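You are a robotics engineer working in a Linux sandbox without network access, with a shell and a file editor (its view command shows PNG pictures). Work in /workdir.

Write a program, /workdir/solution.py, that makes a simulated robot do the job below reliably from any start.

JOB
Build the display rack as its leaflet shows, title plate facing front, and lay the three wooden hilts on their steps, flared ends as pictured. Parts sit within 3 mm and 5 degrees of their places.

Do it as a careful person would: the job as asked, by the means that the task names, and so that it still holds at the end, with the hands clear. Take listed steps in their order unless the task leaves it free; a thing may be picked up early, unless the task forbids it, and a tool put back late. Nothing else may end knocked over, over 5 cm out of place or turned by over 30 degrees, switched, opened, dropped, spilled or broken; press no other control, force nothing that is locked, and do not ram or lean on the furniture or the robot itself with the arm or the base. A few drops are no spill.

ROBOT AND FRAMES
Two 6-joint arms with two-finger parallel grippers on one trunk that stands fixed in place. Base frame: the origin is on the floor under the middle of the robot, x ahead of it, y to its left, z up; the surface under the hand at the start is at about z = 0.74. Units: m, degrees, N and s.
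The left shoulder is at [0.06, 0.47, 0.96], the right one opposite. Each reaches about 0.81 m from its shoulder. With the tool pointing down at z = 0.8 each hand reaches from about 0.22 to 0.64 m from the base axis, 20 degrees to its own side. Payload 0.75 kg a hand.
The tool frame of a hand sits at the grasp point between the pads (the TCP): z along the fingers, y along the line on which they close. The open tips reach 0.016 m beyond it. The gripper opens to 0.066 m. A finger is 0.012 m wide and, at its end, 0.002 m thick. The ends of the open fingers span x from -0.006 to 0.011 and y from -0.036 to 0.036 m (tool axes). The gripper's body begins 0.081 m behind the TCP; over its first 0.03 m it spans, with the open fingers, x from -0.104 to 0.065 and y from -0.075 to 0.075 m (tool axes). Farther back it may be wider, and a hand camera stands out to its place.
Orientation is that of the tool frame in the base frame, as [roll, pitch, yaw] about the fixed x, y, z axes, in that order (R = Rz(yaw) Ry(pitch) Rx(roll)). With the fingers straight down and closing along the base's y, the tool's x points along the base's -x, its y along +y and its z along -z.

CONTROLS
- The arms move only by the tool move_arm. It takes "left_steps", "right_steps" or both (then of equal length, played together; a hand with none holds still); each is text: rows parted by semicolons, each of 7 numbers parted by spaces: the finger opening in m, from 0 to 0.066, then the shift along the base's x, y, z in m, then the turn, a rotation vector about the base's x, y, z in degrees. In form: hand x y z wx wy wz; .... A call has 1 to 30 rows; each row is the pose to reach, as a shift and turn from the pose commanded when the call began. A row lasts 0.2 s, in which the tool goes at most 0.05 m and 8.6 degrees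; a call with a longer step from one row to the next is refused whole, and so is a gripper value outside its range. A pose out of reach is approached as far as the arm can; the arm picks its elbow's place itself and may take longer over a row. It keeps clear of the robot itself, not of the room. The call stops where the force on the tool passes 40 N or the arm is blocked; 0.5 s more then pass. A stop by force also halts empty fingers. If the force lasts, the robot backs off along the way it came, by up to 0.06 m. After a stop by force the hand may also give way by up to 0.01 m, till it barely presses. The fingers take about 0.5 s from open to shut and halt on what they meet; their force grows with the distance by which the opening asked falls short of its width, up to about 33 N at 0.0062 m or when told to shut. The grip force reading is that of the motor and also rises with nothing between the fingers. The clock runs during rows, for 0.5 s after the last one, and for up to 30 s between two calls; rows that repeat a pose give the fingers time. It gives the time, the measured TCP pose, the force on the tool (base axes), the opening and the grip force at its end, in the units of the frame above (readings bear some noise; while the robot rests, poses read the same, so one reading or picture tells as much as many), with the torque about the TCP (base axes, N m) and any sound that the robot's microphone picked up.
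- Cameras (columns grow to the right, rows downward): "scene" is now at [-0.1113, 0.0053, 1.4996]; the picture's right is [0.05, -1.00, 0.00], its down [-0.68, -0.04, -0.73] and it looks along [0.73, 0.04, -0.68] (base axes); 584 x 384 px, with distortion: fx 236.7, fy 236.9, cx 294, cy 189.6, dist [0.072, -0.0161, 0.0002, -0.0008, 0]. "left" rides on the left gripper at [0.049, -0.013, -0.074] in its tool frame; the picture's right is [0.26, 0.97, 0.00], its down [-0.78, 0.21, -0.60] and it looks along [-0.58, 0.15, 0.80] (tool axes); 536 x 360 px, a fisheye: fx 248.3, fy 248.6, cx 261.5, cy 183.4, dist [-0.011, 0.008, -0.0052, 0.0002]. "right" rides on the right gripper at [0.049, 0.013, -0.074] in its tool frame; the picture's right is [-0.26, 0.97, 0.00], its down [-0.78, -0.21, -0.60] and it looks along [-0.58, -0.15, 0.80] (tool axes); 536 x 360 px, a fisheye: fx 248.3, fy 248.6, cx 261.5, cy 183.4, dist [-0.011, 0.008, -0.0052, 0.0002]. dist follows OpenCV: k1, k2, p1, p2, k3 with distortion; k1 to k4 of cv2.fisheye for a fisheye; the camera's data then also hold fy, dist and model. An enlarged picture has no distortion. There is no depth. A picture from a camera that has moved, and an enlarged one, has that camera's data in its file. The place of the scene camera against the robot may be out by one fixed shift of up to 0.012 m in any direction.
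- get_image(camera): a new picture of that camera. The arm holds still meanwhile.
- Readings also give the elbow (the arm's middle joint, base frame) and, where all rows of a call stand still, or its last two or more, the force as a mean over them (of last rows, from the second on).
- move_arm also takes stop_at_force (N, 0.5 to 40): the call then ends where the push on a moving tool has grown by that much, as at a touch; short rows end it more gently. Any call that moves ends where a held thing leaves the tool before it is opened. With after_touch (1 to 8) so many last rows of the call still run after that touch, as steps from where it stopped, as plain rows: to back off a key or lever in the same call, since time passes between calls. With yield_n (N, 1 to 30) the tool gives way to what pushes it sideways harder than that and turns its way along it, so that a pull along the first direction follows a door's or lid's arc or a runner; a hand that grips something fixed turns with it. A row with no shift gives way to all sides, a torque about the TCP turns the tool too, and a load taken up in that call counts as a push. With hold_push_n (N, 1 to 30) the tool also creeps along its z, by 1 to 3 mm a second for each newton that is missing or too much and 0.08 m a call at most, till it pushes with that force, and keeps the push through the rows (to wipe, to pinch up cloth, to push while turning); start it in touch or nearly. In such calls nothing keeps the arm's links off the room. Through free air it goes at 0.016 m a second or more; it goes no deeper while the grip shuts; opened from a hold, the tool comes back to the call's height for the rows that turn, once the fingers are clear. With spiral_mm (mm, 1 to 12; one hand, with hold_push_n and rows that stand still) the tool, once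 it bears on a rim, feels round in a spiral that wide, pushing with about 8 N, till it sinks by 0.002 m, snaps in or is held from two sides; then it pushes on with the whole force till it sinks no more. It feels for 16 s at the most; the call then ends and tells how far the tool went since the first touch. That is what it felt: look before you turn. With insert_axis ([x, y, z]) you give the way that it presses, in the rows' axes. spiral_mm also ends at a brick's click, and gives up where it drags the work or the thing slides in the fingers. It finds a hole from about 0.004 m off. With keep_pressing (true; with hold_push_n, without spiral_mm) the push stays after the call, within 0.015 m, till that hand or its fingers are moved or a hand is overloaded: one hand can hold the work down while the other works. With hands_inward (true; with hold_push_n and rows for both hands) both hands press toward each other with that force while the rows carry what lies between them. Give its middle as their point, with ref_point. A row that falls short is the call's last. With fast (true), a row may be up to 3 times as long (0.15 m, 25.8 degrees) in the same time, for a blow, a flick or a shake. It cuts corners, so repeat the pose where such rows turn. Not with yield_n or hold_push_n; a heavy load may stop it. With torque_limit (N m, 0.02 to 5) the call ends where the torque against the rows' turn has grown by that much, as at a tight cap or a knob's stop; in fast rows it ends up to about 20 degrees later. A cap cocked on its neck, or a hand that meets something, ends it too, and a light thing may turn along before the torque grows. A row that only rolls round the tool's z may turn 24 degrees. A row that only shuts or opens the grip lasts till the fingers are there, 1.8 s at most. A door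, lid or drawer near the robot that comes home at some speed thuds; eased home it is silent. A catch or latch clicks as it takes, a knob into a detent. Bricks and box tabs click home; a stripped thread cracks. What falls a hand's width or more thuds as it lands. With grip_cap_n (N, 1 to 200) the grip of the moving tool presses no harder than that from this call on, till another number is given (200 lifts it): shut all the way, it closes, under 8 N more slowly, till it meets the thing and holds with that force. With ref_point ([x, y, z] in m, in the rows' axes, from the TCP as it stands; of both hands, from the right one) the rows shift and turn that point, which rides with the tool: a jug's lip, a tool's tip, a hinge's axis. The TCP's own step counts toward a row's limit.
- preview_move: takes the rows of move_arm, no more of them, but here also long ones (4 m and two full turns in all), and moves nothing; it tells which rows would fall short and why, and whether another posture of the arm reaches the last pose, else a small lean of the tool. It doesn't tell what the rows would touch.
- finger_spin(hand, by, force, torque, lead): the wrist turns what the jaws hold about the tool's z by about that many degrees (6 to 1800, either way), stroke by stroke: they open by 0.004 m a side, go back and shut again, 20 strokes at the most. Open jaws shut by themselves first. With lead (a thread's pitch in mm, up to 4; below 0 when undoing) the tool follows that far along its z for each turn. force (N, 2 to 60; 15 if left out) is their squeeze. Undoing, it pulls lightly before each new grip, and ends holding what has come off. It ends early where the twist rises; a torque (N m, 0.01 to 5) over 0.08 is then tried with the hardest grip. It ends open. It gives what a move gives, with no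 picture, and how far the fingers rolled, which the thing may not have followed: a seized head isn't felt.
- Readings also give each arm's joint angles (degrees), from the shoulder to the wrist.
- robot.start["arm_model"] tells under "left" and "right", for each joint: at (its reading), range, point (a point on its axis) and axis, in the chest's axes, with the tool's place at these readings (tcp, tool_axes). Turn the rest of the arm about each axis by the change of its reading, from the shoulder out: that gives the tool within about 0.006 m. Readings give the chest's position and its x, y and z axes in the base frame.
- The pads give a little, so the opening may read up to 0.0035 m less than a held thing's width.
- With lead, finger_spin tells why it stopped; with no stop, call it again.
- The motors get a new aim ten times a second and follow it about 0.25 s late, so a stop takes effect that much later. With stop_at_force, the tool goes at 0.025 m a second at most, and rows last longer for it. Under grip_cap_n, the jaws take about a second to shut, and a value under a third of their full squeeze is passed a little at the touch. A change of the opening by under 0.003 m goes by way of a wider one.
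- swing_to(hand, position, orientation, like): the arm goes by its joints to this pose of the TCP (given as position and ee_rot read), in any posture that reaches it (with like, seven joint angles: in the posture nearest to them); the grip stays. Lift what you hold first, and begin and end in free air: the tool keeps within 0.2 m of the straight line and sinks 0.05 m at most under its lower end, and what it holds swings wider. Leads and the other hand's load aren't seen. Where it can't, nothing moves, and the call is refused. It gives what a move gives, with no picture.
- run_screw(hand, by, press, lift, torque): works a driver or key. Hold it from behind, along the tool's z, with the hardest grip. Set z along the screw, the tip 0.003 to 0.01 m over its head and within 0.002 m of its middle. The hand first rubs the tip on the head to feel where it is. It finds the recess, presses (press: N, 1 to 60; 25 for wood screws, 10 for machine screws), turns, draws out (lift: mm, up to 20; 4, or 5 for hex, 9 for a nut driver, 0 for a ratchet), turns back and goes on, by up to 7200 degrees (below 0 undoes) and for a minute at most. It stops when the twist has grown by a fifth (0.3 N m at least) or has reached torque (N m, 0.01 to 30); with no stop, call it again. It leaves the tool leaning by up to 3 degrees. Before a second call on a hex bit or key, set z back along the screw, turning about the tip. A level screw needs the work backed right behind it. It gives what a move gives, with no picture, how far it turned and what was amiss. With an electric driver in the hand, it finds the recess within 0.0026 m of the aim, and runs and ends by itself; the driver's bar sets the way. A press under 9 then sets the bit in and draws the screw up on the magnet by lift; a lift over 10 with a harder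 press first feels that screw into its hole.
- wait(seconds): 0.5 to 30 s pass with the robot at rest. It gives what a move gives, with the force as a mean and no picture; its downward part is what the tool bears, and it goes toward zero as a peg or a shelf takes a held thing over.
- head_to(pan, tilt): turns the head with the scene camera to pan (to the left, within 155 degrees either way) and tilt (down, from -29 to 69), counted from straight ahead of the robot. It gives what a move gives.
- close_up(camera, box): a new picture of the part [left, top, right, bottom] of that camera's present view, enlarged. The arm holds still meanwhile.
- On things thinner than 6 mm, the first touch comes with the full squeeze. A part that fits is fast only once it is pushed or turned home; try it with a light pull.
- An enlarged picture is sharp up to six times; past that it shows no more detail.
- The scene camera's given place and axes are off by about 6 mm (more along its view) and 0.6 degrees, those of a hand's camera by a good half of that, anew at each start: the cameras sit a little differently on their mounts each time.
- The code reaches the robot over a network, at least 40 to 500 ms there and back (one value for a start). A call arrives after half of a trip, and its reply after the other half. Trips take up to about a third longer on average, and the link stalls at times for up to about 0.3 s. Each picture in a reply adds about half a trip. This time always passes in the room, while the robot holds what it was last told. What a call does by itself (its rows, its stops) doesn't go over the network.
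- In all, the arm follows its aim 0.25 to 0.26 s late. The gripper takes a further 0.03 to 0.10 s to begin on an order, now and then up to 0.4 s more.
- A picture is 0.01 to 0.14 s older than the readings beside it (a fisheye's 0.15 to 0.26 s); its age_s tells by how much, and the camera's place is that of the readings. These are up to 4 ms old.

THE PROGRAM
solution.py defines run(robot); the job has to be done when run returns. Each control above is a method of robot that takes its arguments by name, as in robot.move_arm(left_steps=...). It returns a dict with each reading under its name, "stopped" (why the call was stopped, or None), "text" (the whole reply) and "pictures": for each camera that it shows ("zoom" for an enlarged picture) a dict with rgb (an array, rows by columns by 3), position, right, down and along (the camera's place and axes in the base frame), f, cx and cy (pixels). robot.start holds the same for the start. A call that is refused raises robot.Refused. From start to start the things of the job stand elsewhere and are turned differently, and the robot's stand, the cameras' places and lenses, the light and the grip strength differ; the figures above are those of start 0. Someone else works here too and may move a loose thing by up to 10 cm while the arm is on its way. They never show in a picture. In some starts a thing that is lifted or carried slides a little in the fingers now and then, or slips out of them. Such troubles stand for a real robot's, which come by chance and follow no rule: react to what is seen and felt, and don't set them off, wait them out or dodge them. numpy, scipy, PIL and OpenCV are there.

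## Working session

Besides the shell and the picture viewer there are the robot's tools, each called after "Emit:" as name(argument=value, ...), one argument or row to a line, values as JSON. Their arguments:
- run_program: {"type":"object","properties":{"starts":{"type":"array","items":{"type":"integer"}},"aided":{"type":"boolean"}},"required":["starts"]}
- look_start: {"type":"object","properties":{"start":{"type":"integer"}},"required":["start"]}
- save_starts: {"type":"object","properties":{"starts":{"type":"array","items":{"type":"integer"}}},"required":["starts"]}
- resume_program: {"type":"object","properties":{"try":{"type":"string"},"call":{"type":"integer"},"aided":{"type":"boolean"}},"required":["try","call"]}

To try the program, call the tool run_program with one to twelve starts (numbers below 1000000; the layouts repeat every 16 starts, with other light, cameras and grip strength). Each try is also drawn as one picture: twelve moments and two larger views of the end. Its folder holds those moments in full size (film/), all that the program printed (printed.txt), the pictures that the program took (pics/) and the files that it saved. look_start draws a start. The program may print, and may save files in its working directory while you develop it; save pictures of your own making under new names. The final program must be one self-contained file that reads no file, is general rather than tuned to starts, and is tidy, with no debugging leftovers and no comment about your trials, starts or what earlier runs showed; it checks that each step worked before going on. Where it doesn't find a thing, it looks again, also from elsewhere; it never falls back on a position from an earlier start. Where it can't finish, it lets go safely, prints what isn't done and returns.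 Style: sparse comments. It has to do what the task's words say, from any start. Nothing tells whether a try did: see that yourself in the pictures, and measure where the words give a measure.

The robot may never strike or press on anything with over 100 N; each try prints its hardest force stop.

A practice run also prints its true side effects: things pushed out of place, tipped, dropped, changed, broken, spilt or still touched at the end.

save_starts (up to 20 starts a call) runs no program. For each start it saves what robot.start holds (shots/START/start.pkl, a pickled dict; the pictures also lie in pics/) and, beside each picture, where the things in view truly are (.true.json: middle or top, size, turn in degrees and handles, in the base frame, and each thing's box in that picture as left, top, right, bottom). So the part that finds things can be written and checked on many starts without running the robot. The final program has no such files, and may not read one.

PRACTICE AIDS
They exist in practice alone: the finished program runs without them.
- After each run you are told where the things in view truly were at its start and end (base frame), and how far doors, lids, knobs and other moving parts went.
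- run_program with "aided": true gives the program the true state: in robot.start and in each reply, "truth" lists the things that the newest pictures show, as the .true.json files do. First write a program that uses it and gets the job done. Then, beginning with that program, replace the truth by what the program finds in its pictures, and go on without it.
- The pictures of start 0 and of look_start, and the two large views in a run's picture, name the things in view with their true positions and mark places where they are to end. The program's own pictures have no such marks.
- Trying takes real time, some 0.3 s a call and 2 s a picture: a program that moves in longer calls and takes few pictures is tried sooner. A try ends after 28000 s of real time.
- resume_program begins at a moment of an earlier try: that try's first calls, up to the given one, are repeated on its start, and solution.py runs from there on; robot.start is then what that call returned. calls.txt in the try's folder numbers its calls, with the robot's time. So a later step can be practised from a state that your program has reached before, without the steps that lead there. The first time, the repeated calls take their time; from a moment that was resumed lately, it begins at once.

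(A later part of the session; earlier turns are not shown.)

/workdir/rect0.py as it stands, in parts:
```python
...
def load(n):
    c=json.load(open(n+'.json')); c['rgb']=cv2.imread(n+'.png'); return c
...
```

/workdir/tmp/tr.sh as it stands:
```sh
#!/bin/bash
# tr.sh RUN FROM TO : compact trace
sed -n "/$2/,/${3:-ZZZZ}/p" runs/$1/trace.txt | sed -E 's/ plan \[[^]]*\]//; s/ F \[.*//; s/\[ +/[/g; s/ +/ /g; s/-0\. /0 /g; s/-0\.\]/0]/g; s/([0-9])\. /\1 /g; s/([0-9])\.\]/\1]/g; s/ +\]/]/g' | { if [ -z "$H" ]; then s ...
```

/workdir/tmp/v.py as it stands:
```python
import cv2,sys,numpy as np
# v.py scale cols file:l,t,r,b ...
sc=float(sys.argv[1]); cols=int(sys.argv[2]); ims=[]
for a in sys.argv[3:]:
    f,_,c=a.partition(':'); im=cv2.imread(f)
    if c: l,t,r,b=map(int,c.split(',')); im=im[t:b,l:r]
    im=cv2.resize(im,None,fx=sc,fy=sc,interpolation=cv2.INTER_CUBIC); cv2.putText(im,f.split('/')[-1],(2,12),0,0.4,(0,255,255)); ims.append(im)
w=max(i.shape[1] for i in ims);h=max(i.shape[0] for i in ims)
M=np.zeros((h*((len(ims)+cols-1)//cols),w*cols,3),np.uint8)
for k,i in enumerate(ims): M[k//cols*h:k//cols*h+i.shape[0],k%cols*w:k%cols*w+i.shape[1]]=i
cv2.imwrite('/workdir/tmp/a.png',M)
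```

```bash
cd /workdir && for s in 61 52 56 59; do echo "#### $s"; W=170 tmp/tr.sh 030_start$s '===== title' '===== cream' | grep -v '^ look.*cam \[[^]]*\]$' | grep -v 'hunt.*\[\]' | head -60; done
```

```text
#### 61
===== title plate 313
-- state 313 title plate t=661
 look 318 l q0.73/326 cam [-0.2 0.2 -0.9] | title plate m0.82 0.82/62 [0 -0.6 0 -1.4 -0.5 0.2]
 look 320 l q0.72/297 cam [-1 -0.7 -0.7] | title plate m0.77 0.77/76 [0 0 -0.2 -0.2 -0.1 0.1]
 close_on 320 left title plate tilt 17 az -88 camz -0.9 at [0 0 20] w 2.9 centre [-152.8 -0.5 15.2]
 closed 324 width 2.2 off [-0.93 -1.43 -0.05 -0.09 -0.02 -0.08]
 FORCED DROP 326
 TROUBLE 328 the title plate slipped out [21.8, 0.0]
 search 329 title plate
 hunt 1.4s [('title plate', 0.79, [-138, 1, 1], 90)]
-- state 337 title plate t=711
 snatch None
 TROUBLE 337 no hand gets at the title plate [21.8, 30.0]
 search 337 title plate
 hunt 20.7s [('title plate', 0.84, [-143, 7, 33], 120)]
-- state 343 title plate t=711
 look 345 r q0.76/645 cam [0 -0.3 0.1] | title plate m0.40 0.50/40 [-4.5 1.5 1.9 -2.2 -2.9 -0.8]
 hunt 14.4s [('title plate', 0.81, [-137, 7, 20], 151)]
 NOT AS EXPECTED 0.40129381849921864
-- state 345 title plate t=758
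 look 347 r q0.78/639 cam [0.1 -0.1 -0.3] | title plate m0.81 0.81/43 [-0.4 1.7 -0.2 -0.6 -2.5 0.9]
 look 350 r q0.72/564 cam [0 -0.7 0.5] | title plate m0.64 0.64/49 [0.6 0.4 -1 -1.1 0 1.3]
 close_on 350 right title plate tilt 26 az 27 camz -0.7 at [0 -27 19] w 2.9 centre [-137.8 9 20.8]
 closed 354 width 2.0 off [0.62 1.69 -0.23 0.36 0.16 -0.22]
 look 357 r q0.77/569 cam [0.1 0.1 -0.2] | title plate m0.38 0.42/34 [0.9 0.2 0.2 -0.2 -0.5 1.1]
 shifted in hand m0.54 [0.6 1 0.4 0.2 -4.4 -0.6]
-- state 357 title plate t=797
 hand_over 357 [-53 -21 147] tilt 85 az 79 camz -0.2
 look 360 r q0.71/620 cam [1 0 0.1] | title plate m0.09 0.65/30 [-0.2 0.2 -0.2 0.1 -0.7 0.2]
 shifted in hand m0.15 [-1 0.2 -2.7 -6.4 -1.8 1.3]
 look 363 l q0.65/638 cam [-0.6 -0.3 0.6] | title plate m0.73 0.73/58 [1.5 -1 -0.7 -0.2 0.3 -0.2]
 look 365 l q0.64/549 cam [-1.5 -0.9 0.8] | title plate m0.29 0.56/91 [-0.3 -0.1 -0.1 0 0.7 -0.1]
 TROUBLE 367 the title plate wasn't caught [2.0, 17.0]
-- state 367 title plate t=827
 hand_over 367 [-76 -22 136] tilt 81 az 91 camz -0.7
 look 371 r q0.73/708 cam [1.6 -0.1 0.1] | title plate m0.19 0.68/33 [-0.8 0.2 -0.6 -0.7 -0.4 0]
 shifted in hand m0.32 [-1.6 -0.1 -2 -2.8 -1.6 1.2]
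 look 373 l q0.59/627 cam [0.4 0 0.9] | title plate m0.00 0.45/58 [-3.4 2.1 -0.5 -0.4 -0.4 1.1]
 look 376 l q0.58/639 cam [-0.3 0.2 0.7] | title plate m0.21 0.42/96 [0.4 -2.1 0.6 1.3 0.7 -0.9]
 TROUBLE 378 the title plate wasn't caught [2.0, 17.0]
 put_down 378
 search 381 title plate
 hunt 1.5s [('title plate', 0.84, [-117, 33, 1], 90)]
-- state 390 title plate t=879
 snatch None
 TROUBLE 390 no hand gets at the title plate [12.1, 17.0]
===== cream hilt 390
#### 52
===== title plate 345
-- state 345 title plate t=695
 look 347 r q0.63/312 cam [0.9 -1.8 0.3] | title plate m0.82 0.82/58 [0.5 -0.3 -1.5 -0.3 -0.2 -0.1]
 look 349 r q0.57/316 cam [1 -0.6 -0.2] | title plate m0.63 0.63/74 [0 0 -0.2 -0.1 0.1 -0.1]
 close_on 349 right title plate tilt 0 az -69 camz -0.8 at [0 0 20] w 2.9 centre [-152.3 -0.4 13.8]
 closed 353 width 2.2 off [-0.95 0.44 -1.1 -0.07 -0.01 0.25]
 FORCED DROP 355
 TROUBLE 357 the title plate slipped out [0.0, 27.5]
 search 358 title plate
 hunt 0.7s [('title plate', 0.72, [-185, 0, -11], 90)]
-- state 368 title plate t=767
 snatch None
 TROUBLE 368 no hand gets at the title plate [66.1, 27.5]
 search 368 title plate
 hunt 13.4s [('title plate', 0.71, [-185, 1, -11], 90)]
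-- state 377 title plate t=813
 snatch None
 TROUBLE 377 no hand gets at the title plate [66.1, 27.5]
 search 377 title plate
 hunt 6.5s [('title plate', 0.77, [-185, -1, -10], 90)]
-- state 389 title plate t=897
 snatch None
 TROUBLE 389 no hand gets at the title plate [66.1, 66.3]
 search 389 title plate
 hunt 12.2s [('title plate', 0.7, [-183, -3, 10], 133)]
-- state 398 title plate t=950
 snatch None
 TROUBLE 398 no hand gets at the title plate [66.1, 66.3]
===== cream hilt 398
#### 56
===== title plate 504
-- state 504 title plate t=1104
 look 509 l q0.69/369 cam [0.9 -0.4 -0.7] | title plate m0.74 0.74/60 [0.6 -1.6 0.9 2.4 -0.5 -0.4]
 look 512 l q0.68/371 cam [0.9 -1.2 -1.2] | title plate m0.58 0.58/76 [-0.4 -0.5 -0.5 0.2 0.3 0.7]
 close_on 512 left title plate tilt 3 az 86 camz -0.8 at [0 0 20] w 2.9 centre [-152.7 -1.9 15.9]
 closed 516 width 1.9 off [0.98 0.31 -0.16 0.03 0 0.12]
 FORCED DROP 518
 TROUBLE 520 the title plate slipped out [21.8, 0.0]
 search 521 title plate
 hunt 3.1s [('title plate', 0.81, [-142, 0, 2], 90)]
-- state 529 title plate t=1151
 look 531 l q0.57/492 cam [-0.4 0.3 1.3] | title plate m0.00 0.03/38 [0.3 -0.1 1.3 0.5 0 -0.1]
 hunt 5.7s [('title plate', 0.79, [-144, 1, 35], 114)]
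 NOT AS EXPECTED 0.049502350659850834
-- state 531 title plate t=1168
 look 533 l q0.72/549 cam [0.3 0.4 -0.1] | title plate m0.58 0.58/35 [-2.5 1.3 -0.9 -1.3 1.3 1.1]
 hunt 8.3s [('title plate', 0.96, [-139, -1, 13], 171)]
 NOT AS EXPECTED 0.8276839781527119
-- state 533 title plate t=1180
 snatch None
 TROUBLE 533 no hand gets at the title plate [21.8, 17.1]
 search 533 title plate
 hunt 3.3s [('title plate', 0.8, [-142, 0, 2], 90)]
-- state 540 title plate t=1196
 look 543 l q0.65/498 cam [0.1 -1.8 -1.2] | title plate m0.01 0.14/40 [0.4 -4.4 -4.2 0 -0.6 -0.3]
 hunt 14.5s [('title plate', 0.9, [-145, 2, 10], 169)]
 NOT AS EXPECTED 0.008651028293012699
-- state 543 title plate t=1217
 snatch None
 TROUBLE 543 no hand gets at the title plate [21.8, 43.9]
 search 543 title plate
 hunt 34.1s [('title plate', 0.9, [-142, 0, 17], 177)]
-- state 551 title plate t=1242
 look 554 l q0.68/464 cam [0.7 0 -1.4] | title plate m0.60 0.60/87 [-0.2 0 1.8 0.9 1.9 0.5]
 look 556 l q0.75/378 cam [0.8 -1.8 -1.2] | title plate m0.82 0.82/78 [0 0.2 0.1 0 0.4 -0.2]
 close_on 556 left title plate tilt 2 az -57 camz -0.8 at [0 27 19] w 2.9 centre [-141.7 1.3 12.5]
 TROUBLE 562 the title plate wasn't caught [21.8, 17.0]
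 closed 562 width 17.0 off [-0.69 0.65 47.34 -0.07 0.03 -0.24]
-- state 562 title plate t=1298
 snatch ('left', np.float64(34.9), 'tilt 38 az -115 camz -1.0')
 look 564 l q0.72/426 cam [-0.3 -0.4 -0.2] | title plate m0.90 0.90/83 [1.8 -1.6 -2 -1.1 1.1 0.5]
 look 566 l q0.69/293 cam [0.2 -2.1 -0.8] | title plate m0.81 0.81/118 [0.1 0 -0.8 -0.1 0.1 -0.1]
 close_on 566 left title plate tilt 37 az -117 camz -1.0 at [0 -27 19] w 34.9 centre [-143.6 -0.3 15.2]
 closed 570 width 2.0 off [2.84 -3.54 3.69 -0.49 -0.05 0.29]
 look 573 l q0.66/255 cam [0.7 -1.5 -1.2] | title plate m0.00 0.46/29 [-0.1 0 0.1 0.1 0 0.1]
 put_down 573
 search 576 title plate
 hunt 37.2s [('title plate', 0.91, [-121, 21, 39], 72)]
-- state 583 title plate t=1330
 look 585 l q0.63/646 cam [0 -1.5 -0.1] | title plate m0.56 0.56/42 [1.6 5 -0.6 0.1 3.3 3.7]
 hunt 8.3s [('title plate', 0.8, [-123, -10, 19], 28)]
 NOT AS EXPECTED 0.6017595456440052
-- state 585 title plate t=1368
 look 587 l q0.68/580 cam [0.6 -0.7 -0.8] | title plate m0.41 0.41/82 [-0.1 -2.3 -1.3 -1.2 -1.6 -1.3]
 hunt 17.1s [('title plate', 0.76, [-124, 0, 14], 178)]
 NOT AS EXPECTED 0.4149652275256095
-- state 587 title plate t=1385
 look 589 l q0.71/452 cam [0.4 -1 -1.2] | title plate m0.78 0.78/76 [1 0.3 -0.2 -0.6 2.3 0.1]
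 look 591 l q0.70/407 cam [0.5 -1.1 -1.2] | title plate m0.49 0.80/103 [0.2 -0.4 -0.3 0 -0.2 0.3]
 close_on 591 left title plate tilt 31 az 65 camz -0.4 at [0 27 19] w 2.9 centre [-124.6 0.1 14.5]
#### 59
===== title plate 331
-- state 331 title plate t=591
 look 335 l q0.72/255 cam [0.6 0.6 -0.7] | title plate m0.77 0.77/66 [0.1 -0.1 0.1 -1 0.3 0.3]
 look 337 l q0.72/246 cam [1.4 -0.6 -0.4] | title plate m0.76 0.76/81 [0.2 0.4 0.1 -0.1 -0.3 0]
 close_on 337 left title plate tilt 16 az -90 camz -0.9 at [0 0 20] w 2.9 centre [-152.5 0.3 15.7]
 closed 341 width 1.9 off [1.17 -0.68 -0.08 -0.01 0.02 -0.16]
 FORCED DROP 343
 TROUBLE 345 the title plate slipped out [21.8, 0.0]
 search 346 title plate
 hunt 0.1s [('title plate', 0.78, [-158, -1, 15], 2)]
-- state 354 title plate t=629
 look 357 l q0.75/260 cam [0.9 -0.3 -0.4] | title plate m0.00 0.72/41 [6 -4.1 2.9 0.1 1.6 0]
 hunt 0.8s [('title plate', 0.95, [-125, 0, 1], 90)]
 NOT AS EXPECTED 0.0016638539871842984
-- state 357 title plate t=643
 snatch None
 TROUBLE 357 no hand gets at the title plate [21.8, 16.5]
 search 357 title plate
 hunt 0.1s [('title plate', 0.77, [-158, -1, 15], 2)]
-- state 365 title plate t=655
 look 368 l q0.73/278 cam [-0.1 0.6 0.2] | title plate m0.00 0.67/45 [6.1 -4 2.8 0.2 1.7 0.1]
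 hunt 0.9s [('title plate', 0.94, [-125, 0, 1], 90)]
 NOT AS EXPECTED 0.0017495488331105546
-- state 368 title plate t=668
 snatch None
 TROUBLE 368 no hand gets at the title plate [21.8, 16.5]
 search 368 title plate
 hunt 0.1s [('title plate', 0.77, [-158, -1, 15], 2)]
-- state 376 title plate t=681
 look 379 l q0.74/283 cam [0.3 0.5 0.2] | title plate m0.00 0.73/50 [6.1 -1.3 0.4 -1.8 1.7 0.4]
 hunt 0.7s [('title plate', 0.94, [-125, 0, 1], 90)]
 NOT AS EXPECTED 0.0036786318307569944
-- state 379 title plate t=694
 snatch None
 TROUBLE 379 no hand gets at the title plate [21.8, 16.5]
 search 379 title plate
 hunt 0.1s [('title plate', 0.77, [-158, -1, 15], 2)]
-- state 387 title plate t=706
 look 390 l q0.75/278 cam [1.5 -0.4 -0.3] | title plate m0.00 0.74/50 [6.1 -0.8 2.3 -0.5 1.7 0.3]
 hunt 12.6s [('title plate', 0.95, [-125, 0, 0], 93)]
 NOT AS EXPECTED 0.001429681812669686
-- state 390 title plate t=719
 snatch None
 TROUBLE 390 no hand gets at the title plate [21.8, 16.5]
===== cream hilt 390
```

```bash
cd /workdir && rm -f tmp/a.png && ./py tmp/v.py 1.0 3 runs/030_start59/o_0357.jpg runs/030_start59/o_0335.jpg runs/030_start61/o_0345.jpg runs/030_start61/o_0360.jpg runs/030_start61/o_0365.jpg runs/030_start61/o_0373.jpg runs/030_start56/o_0533.jpg runs/030_start56/o_0564.jpg runs/030_start56/o_0585.jpg runs/030_start56/o_0589.jpg runs/030_start56/o_0591.jpg runs/030_start56/o_0573.jpg;  W=170 tmp/tr.sh 030_start56 '===== right peg' '===== title' | grep -v '^ look.*cam \[[^]]*\]$' | grep -v 'hunt.*\[\]' | head -90; W=170 tmp/tr.sh 030_start59 '===== cream' 'zzz' | grep -v '^ look.*cam \[[^]]*\]$' | grep -v 'hunt.*\[\]' | head -30
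```

```text
===== right peg 352
-- state 352 right peg t=725
 look 356 l q0.74/686 cam [1 -0.3 0.4] | peg m0.01 0.15/42 [-0.9 3.7 7.5 1.7 1 0]
 NOT AS EXPECTED 0.27238344313085633
 search 356 right peg
 hunt 11.3s [('peg', 0.71, [-196, 225, 18], 0)]
-- state 363 right peg t=764
 look 365 l q0.73/315 cam [-1.5 0.7 0.7] | peg m0.53 0.53/54 [-1 0.1 -3.7 -0.4 -1.1 0]
 look 367 l q0.72/241 cam [-0.7 -1.3 -0.1] | peg m0.61 0.61/46 [0.7 -0.1 0 0.3 0.2 0]
 close_on 367 left peg tilt 44 az -162 camz -1.0 at [-1 0 52] w 14.8 centre [-196.5 225.2 14.5]
 closed 371 width 12.9 off [-0.71 0.52 -0.64 -0.01 -0.05 -0.03]
 look 374 l q0.73/197 cam [-0.4 -0.7 -1] | peg m0.47 0.49/24 [0.9 0.4 -0.4 0.5 -0.1 0]
-- state 374 right peg t=812
 hand_over 374 [-108 -87 112] tilt 70 az -98 camz -0.6
 look 376 l q0.63/446 cam [1.2 -1.1 0.4] | peg m0.43 0.47/23 [0 0.5 0.6 -0.1 -1.2 0.2]
 look 378 r q0.52/738 cam [0.2 0.7 -1] | peg m0.33 0.36/69 [-2.6 0.5 -0.6 0.2 0.3 0]
 look 381 r q0.57/775 cam [-0.1 0.3 -0.6] | peg m0.65 0.70/72 [-0.3 -0.1 -0.1 0.1 0.2 0]
 close_on 381 right peg tilt 68 az 101 camz 0.2 at [1 0 36] w 11.3 centre [-87.3 -73.2 138.7]
 prod inch 385 want 0.36 got [-1.61 1.08 -0.8]
 TROUBLE 388 the peg wasn't caught [25.3, 12.7]
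 closed 388 width 25.3 off [6.67 -39.57 17.14 0.06 -0.31 -0.04]
-- state 388 right peg t=845
 put_down 388
 search 393 right peg
 hunt 10.8s [('peg', 0.83, [-4, 187, 30], 1)]
-- state 402 right peg t=872
 look 404 l q0.76/714 cam [0.4 0.3 0.2] | peg m0.80 0.80/60 [0.1 -0.1 -0.2 -0.9 0.4 0]
 look 406 l q0.74/704 cam [0.4 0.4 -0.4] | peg m0.75 0.75/50 [0.1 0.1 0 0.3 0 0]
 close_on 406 left peg tilt 44 az 90 camz -1.0 at [0 1 52] w 14.8 centre [-102 325.2 29.9]
 closed 410 width 13.1 off [1 0.08 1.07 -0.31 -0.28 -0.11]
 look 413 l q0.79/434 cam [0.2 0.4 -0.5] | peg m0.59 0.61/24 [-0.4 0.5 -0.4 1.5 -0.1 -0.1]
-- state 413 right peg t=912
 hand_over 413 [-114 -77 111] tilt 64 az -115 camz -0.6
 look 416 l q0.61/337 cam [1.4 -2.2 0.2] | peg m0.14 0.16/23 [0.8 0.8 0.9 -1.4 -0.9 0.1]
 shifted in hand m0.34 [1 0.6 4.4 -1.9 -0.7 0.2]
 look 419 r q0.69/333 cam [0.2 1 0.4] | peg m0.27 0.44/55 [0.5 -0.3 1.9 0.7 0.3 0]
 look 422 r q0.69/315 cam [0 1 0.5] | peg m0.37 0.41/54 [-0.1 0.6 0.3 0.2 -0.3 0]
 close_on 422 right peg tilt 62 az 121 camz -0.8 at [0 -1 36] w 11.3 centre [-89 -71.1 139.3]
 TROUBLE 428 the peg wasn't caught [24.9, 13.0]
 closed 428 width 24.9 off [21.26 -33.18 21.35 0.45 -0.34 -0.03]
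 put_down 428
 inspect 433 rail
 look 439 l q0.72/819 0.81/939 0.68/1137 cam [-0.8 0.2 -0.6] | rail m0.74 0.75/90 0.73/245 0.73/49 [0.1 -0.1 -0.3 -0.6 0.1 -0.1]| host 0.75/823 [13.2 70.1 19.6] roll -0.1
 result [-0.05 -0.3 -0.43 -0.08 -0.82 0.25] merit 0.74
 search 439 right peg
 hunt 9.2s [('peg', 0.74, [-118, 70, 30], 0)]
-- state 445 right peg t=984
 look 448 r q0.62/454 cam [0.6 1.3 1.5] | peg m0.65 0.65/63 [-0.3 0.4 -0.9 -0.3 -0.4 0]
 look 450 r q0.64/429 cam [0.2 1.1 1.1] | peg m0.74 0.74/56 [0.1 0 0.1 -0.1 -0.2 0]
 close_on 450 right peg tilt 44 az 90 camz -1.0 at [0 1 36] w 11.3 centre [-118 70.7 29.3]
 closed 454 width 11.9 off [-0.36 1.55 0.61 0.25 -0.06 -0.02]
 look 457 r q0.68/615 cam [0.3 1 0.6] | peg m0.50 0.52/32 [0 3 1.2 -1.2 0 0]
 shifted in hand m0.57 [-0.1 3 1.9 -0.4 0.6 0]
-- state 457 right peg t=1027
 set_in 457 right peg right tilt 45 az 89 camz -1.0 [34 47 70 51 44 89]
 look 461 r q0.65/640 0.79/874 0.74/983 cam [0.3 0.8 0.6] | peg m0.67 0.66/31 0.66/58 0.68/65 [0 -0.2 0.2 -0.5 0.2 0]| host 0.81/587 [13.6 -70.2 19.6] roll -0.6
 look 466 r q0.68/614 0.79/870 0.73/944 cam [0.7 1 0.4] | peg m0.55 0.58/30 0.61/56 0.44/30 [0.1 0.3 -0.7 0 0.2 0]| host 0.83/663 [13.7 -70.1 19.4] roll -0.5
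 inch 467 h 4.5->5.8 aim [-0.4 -0.7 0] err [1.3 -0.2 0] rot [0.2 -0.3 -0.1]
 inch 468 h 2.0->4.2 aim [-0.1 -0.2 0] err [1.7 0 0] rot [0.6 -0.8 0]
 PUSH 469 h -4.5->-0.3 aim [0 0 0] err [1.4 0.1 0] rot [1.1 -0.9 -0.2]
 STIR 470 h -6.2 err [0.1 -1.3 0]
 look 475 r q0.67/630 0.80/830 0.73/907 cam [0.6 1 -0.2] | peg m0.48 0.29/30 0.64/46 0.40/19 [0 0.6 -0.6 0.2 -0.2 -0.1]| host 0.83/723 [13.5 -70.1 19.4] roll -0.3
 home 475 True [0.37 0.29 0.77 1.05 -0.08 0.12] w 11.9
 look 481 r q0.65/648 0.79/831 0.74/936 cam [0.6 1.1 0.1] | peg m0.67 0.49/43 0.70/48 0.95/19 [0.6 -1.6 -0.6 0.8 1.1 0]| host 0.80/697 [14 -70.1 19.5] roll -0.3
 result [0.63 -1.98 -0.73 0.48 0.67 -0.26] merit 0.67
-- state 481 right peg t=1067
 look 483 r q0.60/787 cam [-0.2 1.1 0.3] | peg m0.48 0.57/65 [-1.1 0.2 2.4 -1.2 5.5 -0.1]
 look 486 r q0.63/750 cam [0.4 1.1 0.5] | peg m0.36 0.46/58 [0.2 -0.3 0.8 0.1 0.6 0]
 close_on 486 right peg tilt 54 az 89 camz -0.9 at [1 0 36] w 11.3 centre [61 -94.2 85.1]
 closed 490 width 12.2 off [-0.22 1.14 -0.06 0.24 -0.31 0.29]
 look 493 r q0.66/704 0.79/830 0.74/900 cam [0.4 0.3 0.2] | peg m0.45 0.29/38 0.63/44 0.39/18 [1.9 0.1 -2.1 0.7 -5.6 0]| host 0.83/707 [13.9 -70.1 19.5] roll -0.4
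 shifted in hand m0.45 [1.9 0.1 -2.1 0.7 -5.6 0]
-- state 493 right peg t=1090
 set_in 493 right peg right tilt 54 az 89 camz -0.9 [32 47 75 66 44 75]
 look 498 r q0.67/708 0.79/817 0.73/896 cam [-0.1 0.7 -0.1] | peg m0.45 0.34/35 0.62/43 0.28/17 [0.2 0.1 -0.4 0.1 -0.2 0]| host 0.83/709 [14 -70.1 19.5] roll -0.4
 home 498 True [0.57 0.34 -0.04 0.14 0.45 -0.39] w 12.2
 look 504 r q0.66/724 0.80/844 0.74/938 cam [0 1 -0.3] | peg m0.71 0.60/53 0.74/60 0.92/19 [-0.2 0 0 0.5 -0.2 0]| host 0.81/679 [14 -70.1 19.5] roll -0.4
 result [0.1 0.06 0.03 0.35 0.89 -0.47] merit 0.71
===== title plate 504
===== cream hilt 390
-- state 390 cream hilt t=719
 look 395 r q0.62/330 cam [0 -0.8 -3.5] | cream hilt m0.70 0.70/152 [0.1 0.2 -0.6 0.2 0.8 5.7]
 look 397 r q0.65/283 cam [-0.1 0.9 2.5] | cream hilt m0.73 0.73/152 [-0.1 0.5 -0.1 -0.3 0 0]
 close_on 397 right cream hilt tilt 45 az 84 camz -1.0 at [0 -4 -7] w 33 centre [-46.4 -309.1 22.3]
 closed 401 width 28.8 off [0.84 1 -0.48 0.1 -0.05 0.04]
 FORCED DROP 403
 TROUBLE 405 the cream hilt slipped out [0.1, 16.5]
 search 406 cream hilt
 hunt 16.7s [('cream hilt', 0.71, [-85, -310, 17], 88)]
-- state 414 cream hilt t=776
 snatch None
 TROUBLE 414 no hand gets at the cream hilt [29.7, 16.5]
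 search 414 cream hilt
 hunt 17.6s [('cream hilt', 0.78, [-82, -311, 14], 87)]
-- state 420 cream hilt t=776
 snatch None
 TROUBLE 420 no hand gets at the cream hilt [29.7, 16.5]
 search 420 cream hilt
 hunt 18.8s [('cream hilt', 0.77, [-82, -311, 13], 87)]
-- state 426 cream hilt t=776
 snatch None
 TROUBLE 426 no hand gets at the cream hilt [29.7, 16.5]
 search 426 cream hilt
 TROUBLE 476 no cream hilt is to be found [65.7, 66.2]
```

View /workdir/tmp/a.png

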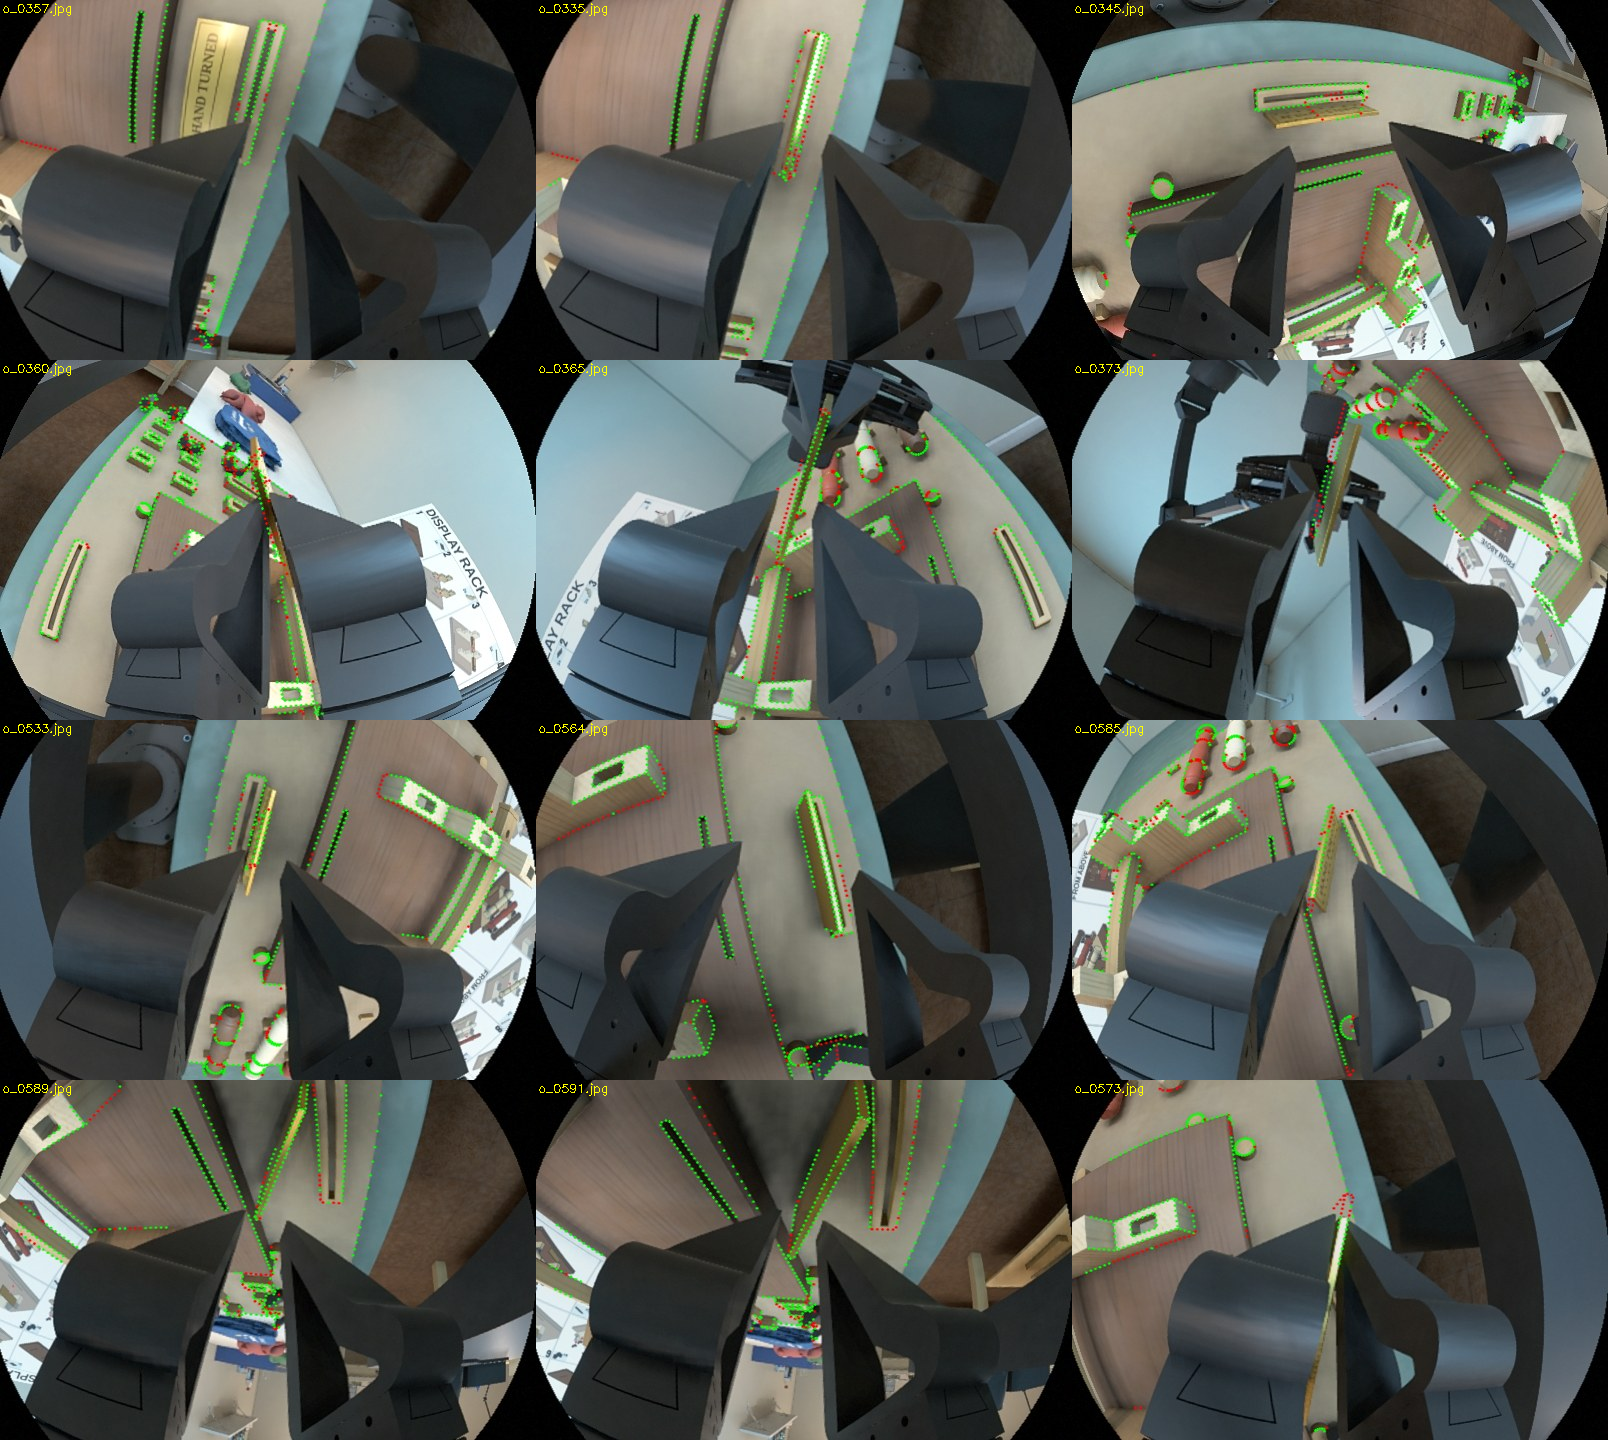

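```bash
cd /workdir && ./py - <<'EOF'
import pickle
for run,calls in (('030_start56',(385,386,425,426)),('029_start56',(284,285))):
    L={e[0]:e for e in pickle.load(open('/workdir/runs/%s/log.pkl'%run,'rb'))}
    for c in calls: print(run,c,L[c][3].get('right_grip_width'),L[c][3].get('left_grip_width'))
EOF
grep -h -A2 "close_on.* peg " runs/02[5-9]*/trace.txt runs/030*/trace.txt | grep -E "close_on|closed|TROUBLE" | sed -E 's/.*close_on [0-9]+ (left|right) peg tilt +([0-9]+).* w ([0-9.]+) .*/\n\3 tilt \2/; s/.*closed [0-9]+ width ([0-9.]+).*/ \1/; s/.*TROUBLE.*/ T/' | tr -d '\r' | awk 'BEGIN{RS="\n\n"}{gsub("\n","");print}' | awk '{a[$1]=a[$1]" "$4} END{for(k in a) print k":"a[k]}'
rm -f tmp/a.png && ./py tmp/v.py 4 2 runs/030_start61/o_0345.jpg:160,60,340,160 runs/030_start56/o_0585.jpg:190,70,370,200 runs/030_start59/o_0357.jpg:130,10,310,150 runs/030_start56/o_0564.jpg:200,60,380,220 runs/030_start56/o_0381.jpg:170,50,350,210 runs/030_start56/o_0422.jpg:170,50,350,210
```

```text
030_start56 385 0.0249 0.0128
030_start56 386 0.0166 0.0125
030_start56 425 0.0253 0.013
030_start56 426 0.0172 0.0126
029_start56 284 0.0249 0.0123
029_start56 285 0.0178 0.0121
14.8: 13.2 13.0 13.2 12.8 13.2 13.5 12.9 13.4 13.0 13.4 13.0 13.0 13.0 13.1 13.1 13.4 12.6 12.9 12.9 13.0 13.2 13.3 13.0 13.3 13.4 13.6 12.9 13.1 13.1 13.0
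7.2: 6.6 6.5 6.5
11.3: 11.7 11.7 11.9 11.5 12.0 T 12.2 11.5 12.0 11.3 11.8 12.0 11.5 12.3 11.8 12.2 11.7 11.7 11.7 11.7 11.2 11.8 11.8 11.9 11.8 T 12.0 11.9 11.8 11.8 11.8 11.6 11.9 T T 11.9 12.2 12.0 12.1
20.8: 19.8 19.4 19.6 19.8
```

View /workdir/tmp/a.png

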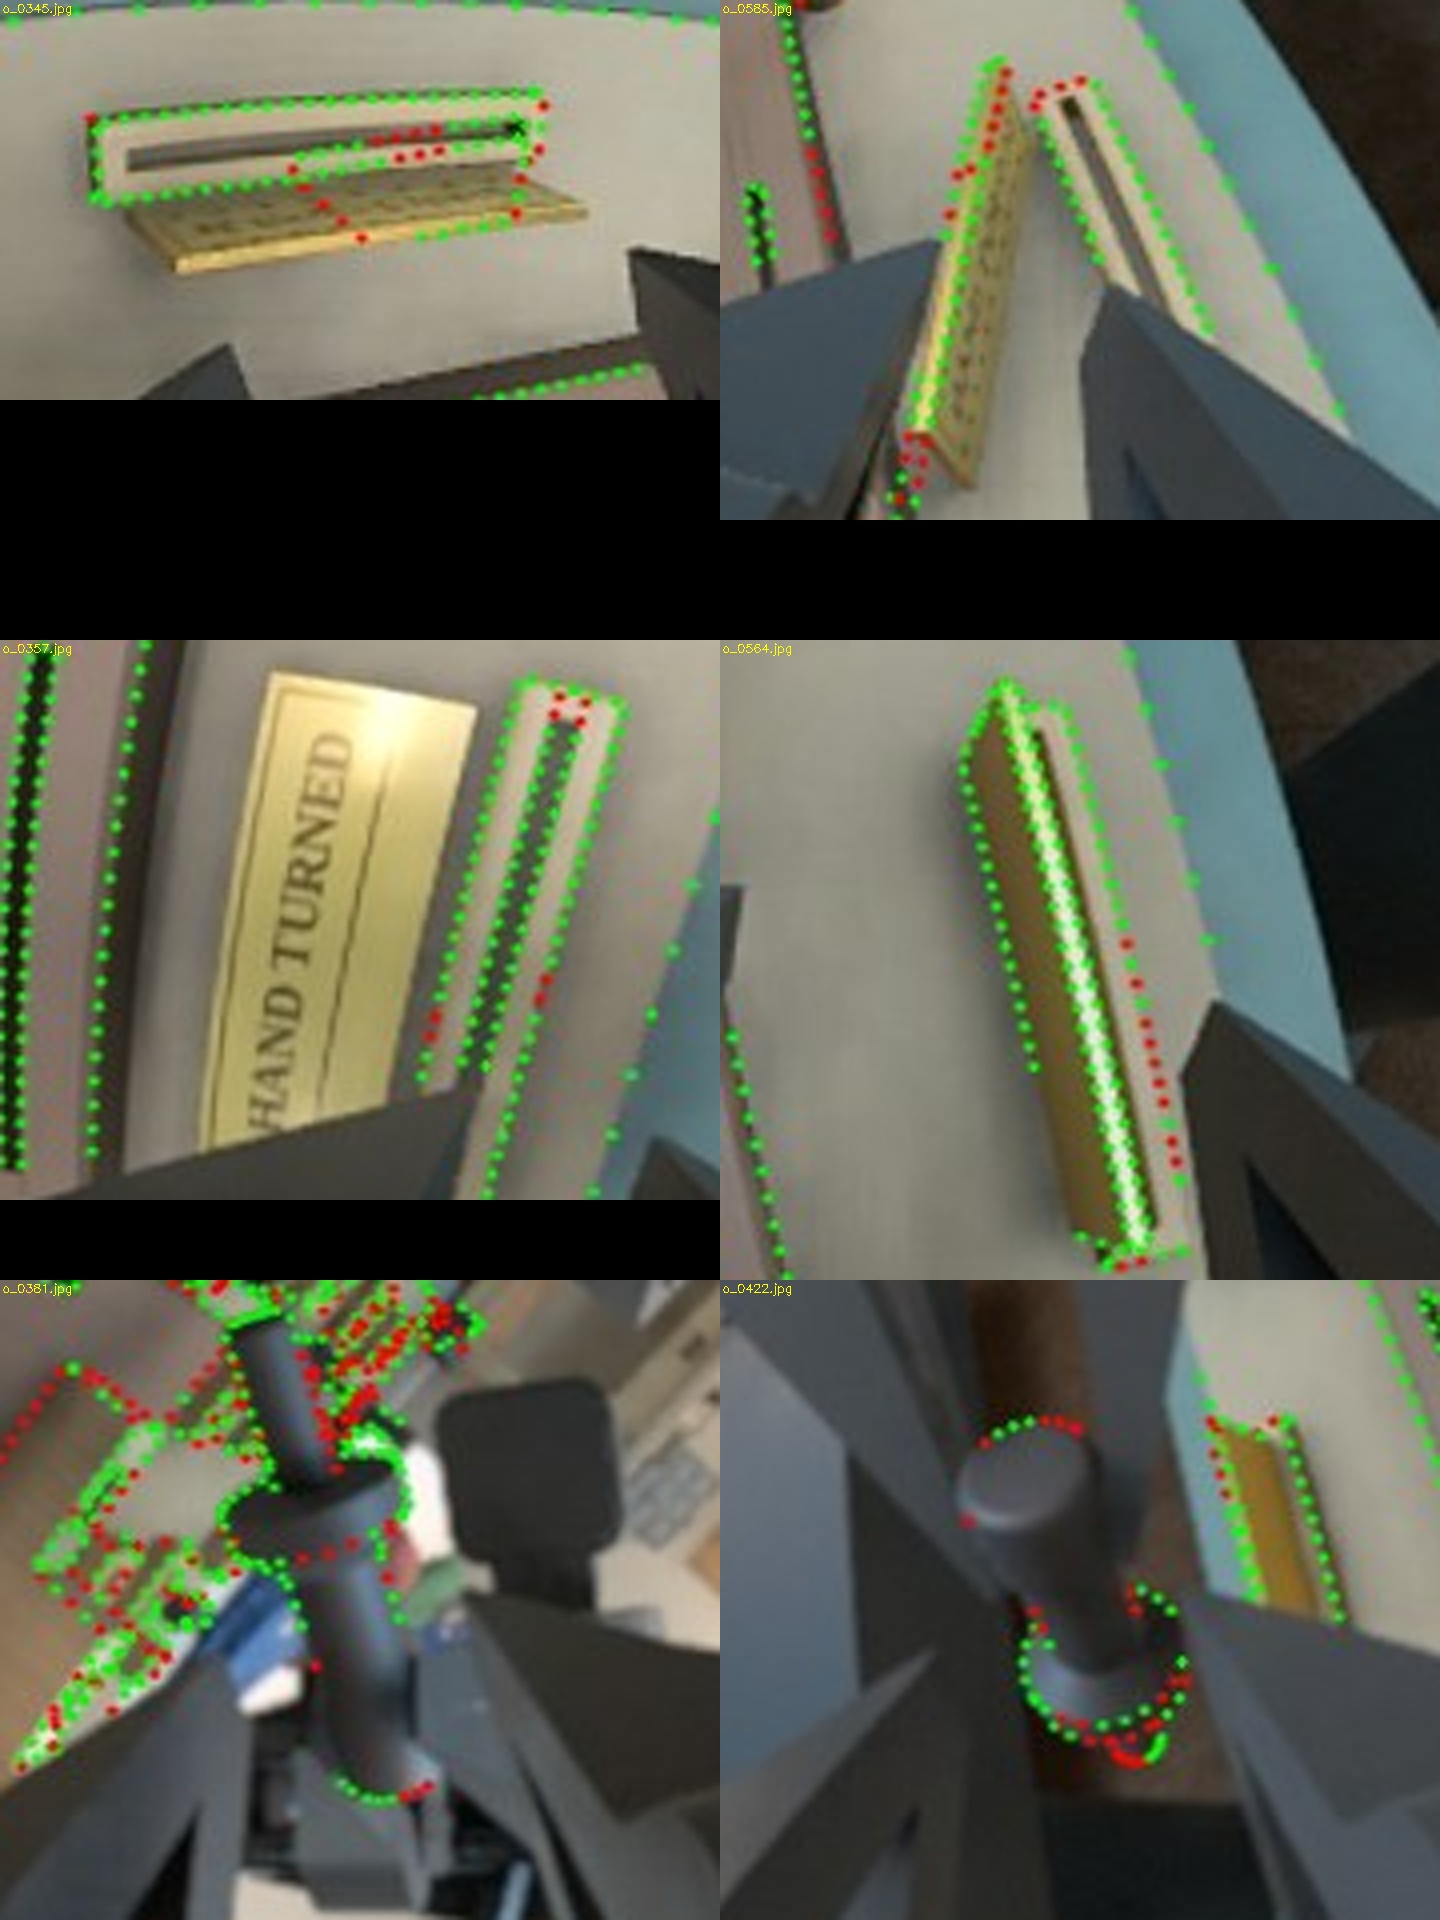

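```bash
cd /workdir && wc -l src/*.py && ls runs | tail -8 && cat build.py
```

```text
   304 src/a_geom.py
   283 src/b_vision.py
    75 src/c_kin.py
   136 src/d_parts.py
   358 src/e_arm.py
   122 src/f_kinds.py
   275 src/g_find.py
   411 src/h_plan.py
   595 src/i_job.py
  2559 total
029_start59
029_start61
029_start62
029_start71
030_start52
030_start56
030_start59
030_start61
import sys,glob
parts=[open(f).read() for f in sorted(glob.glob('/workdir/src/*.py'))]+[open(f).read() for f in sys.argv[1:]]
open('/workdir/solution.py','w').write(''.join(parts))
compile(''.join(parts),'solution.py','exec')
```

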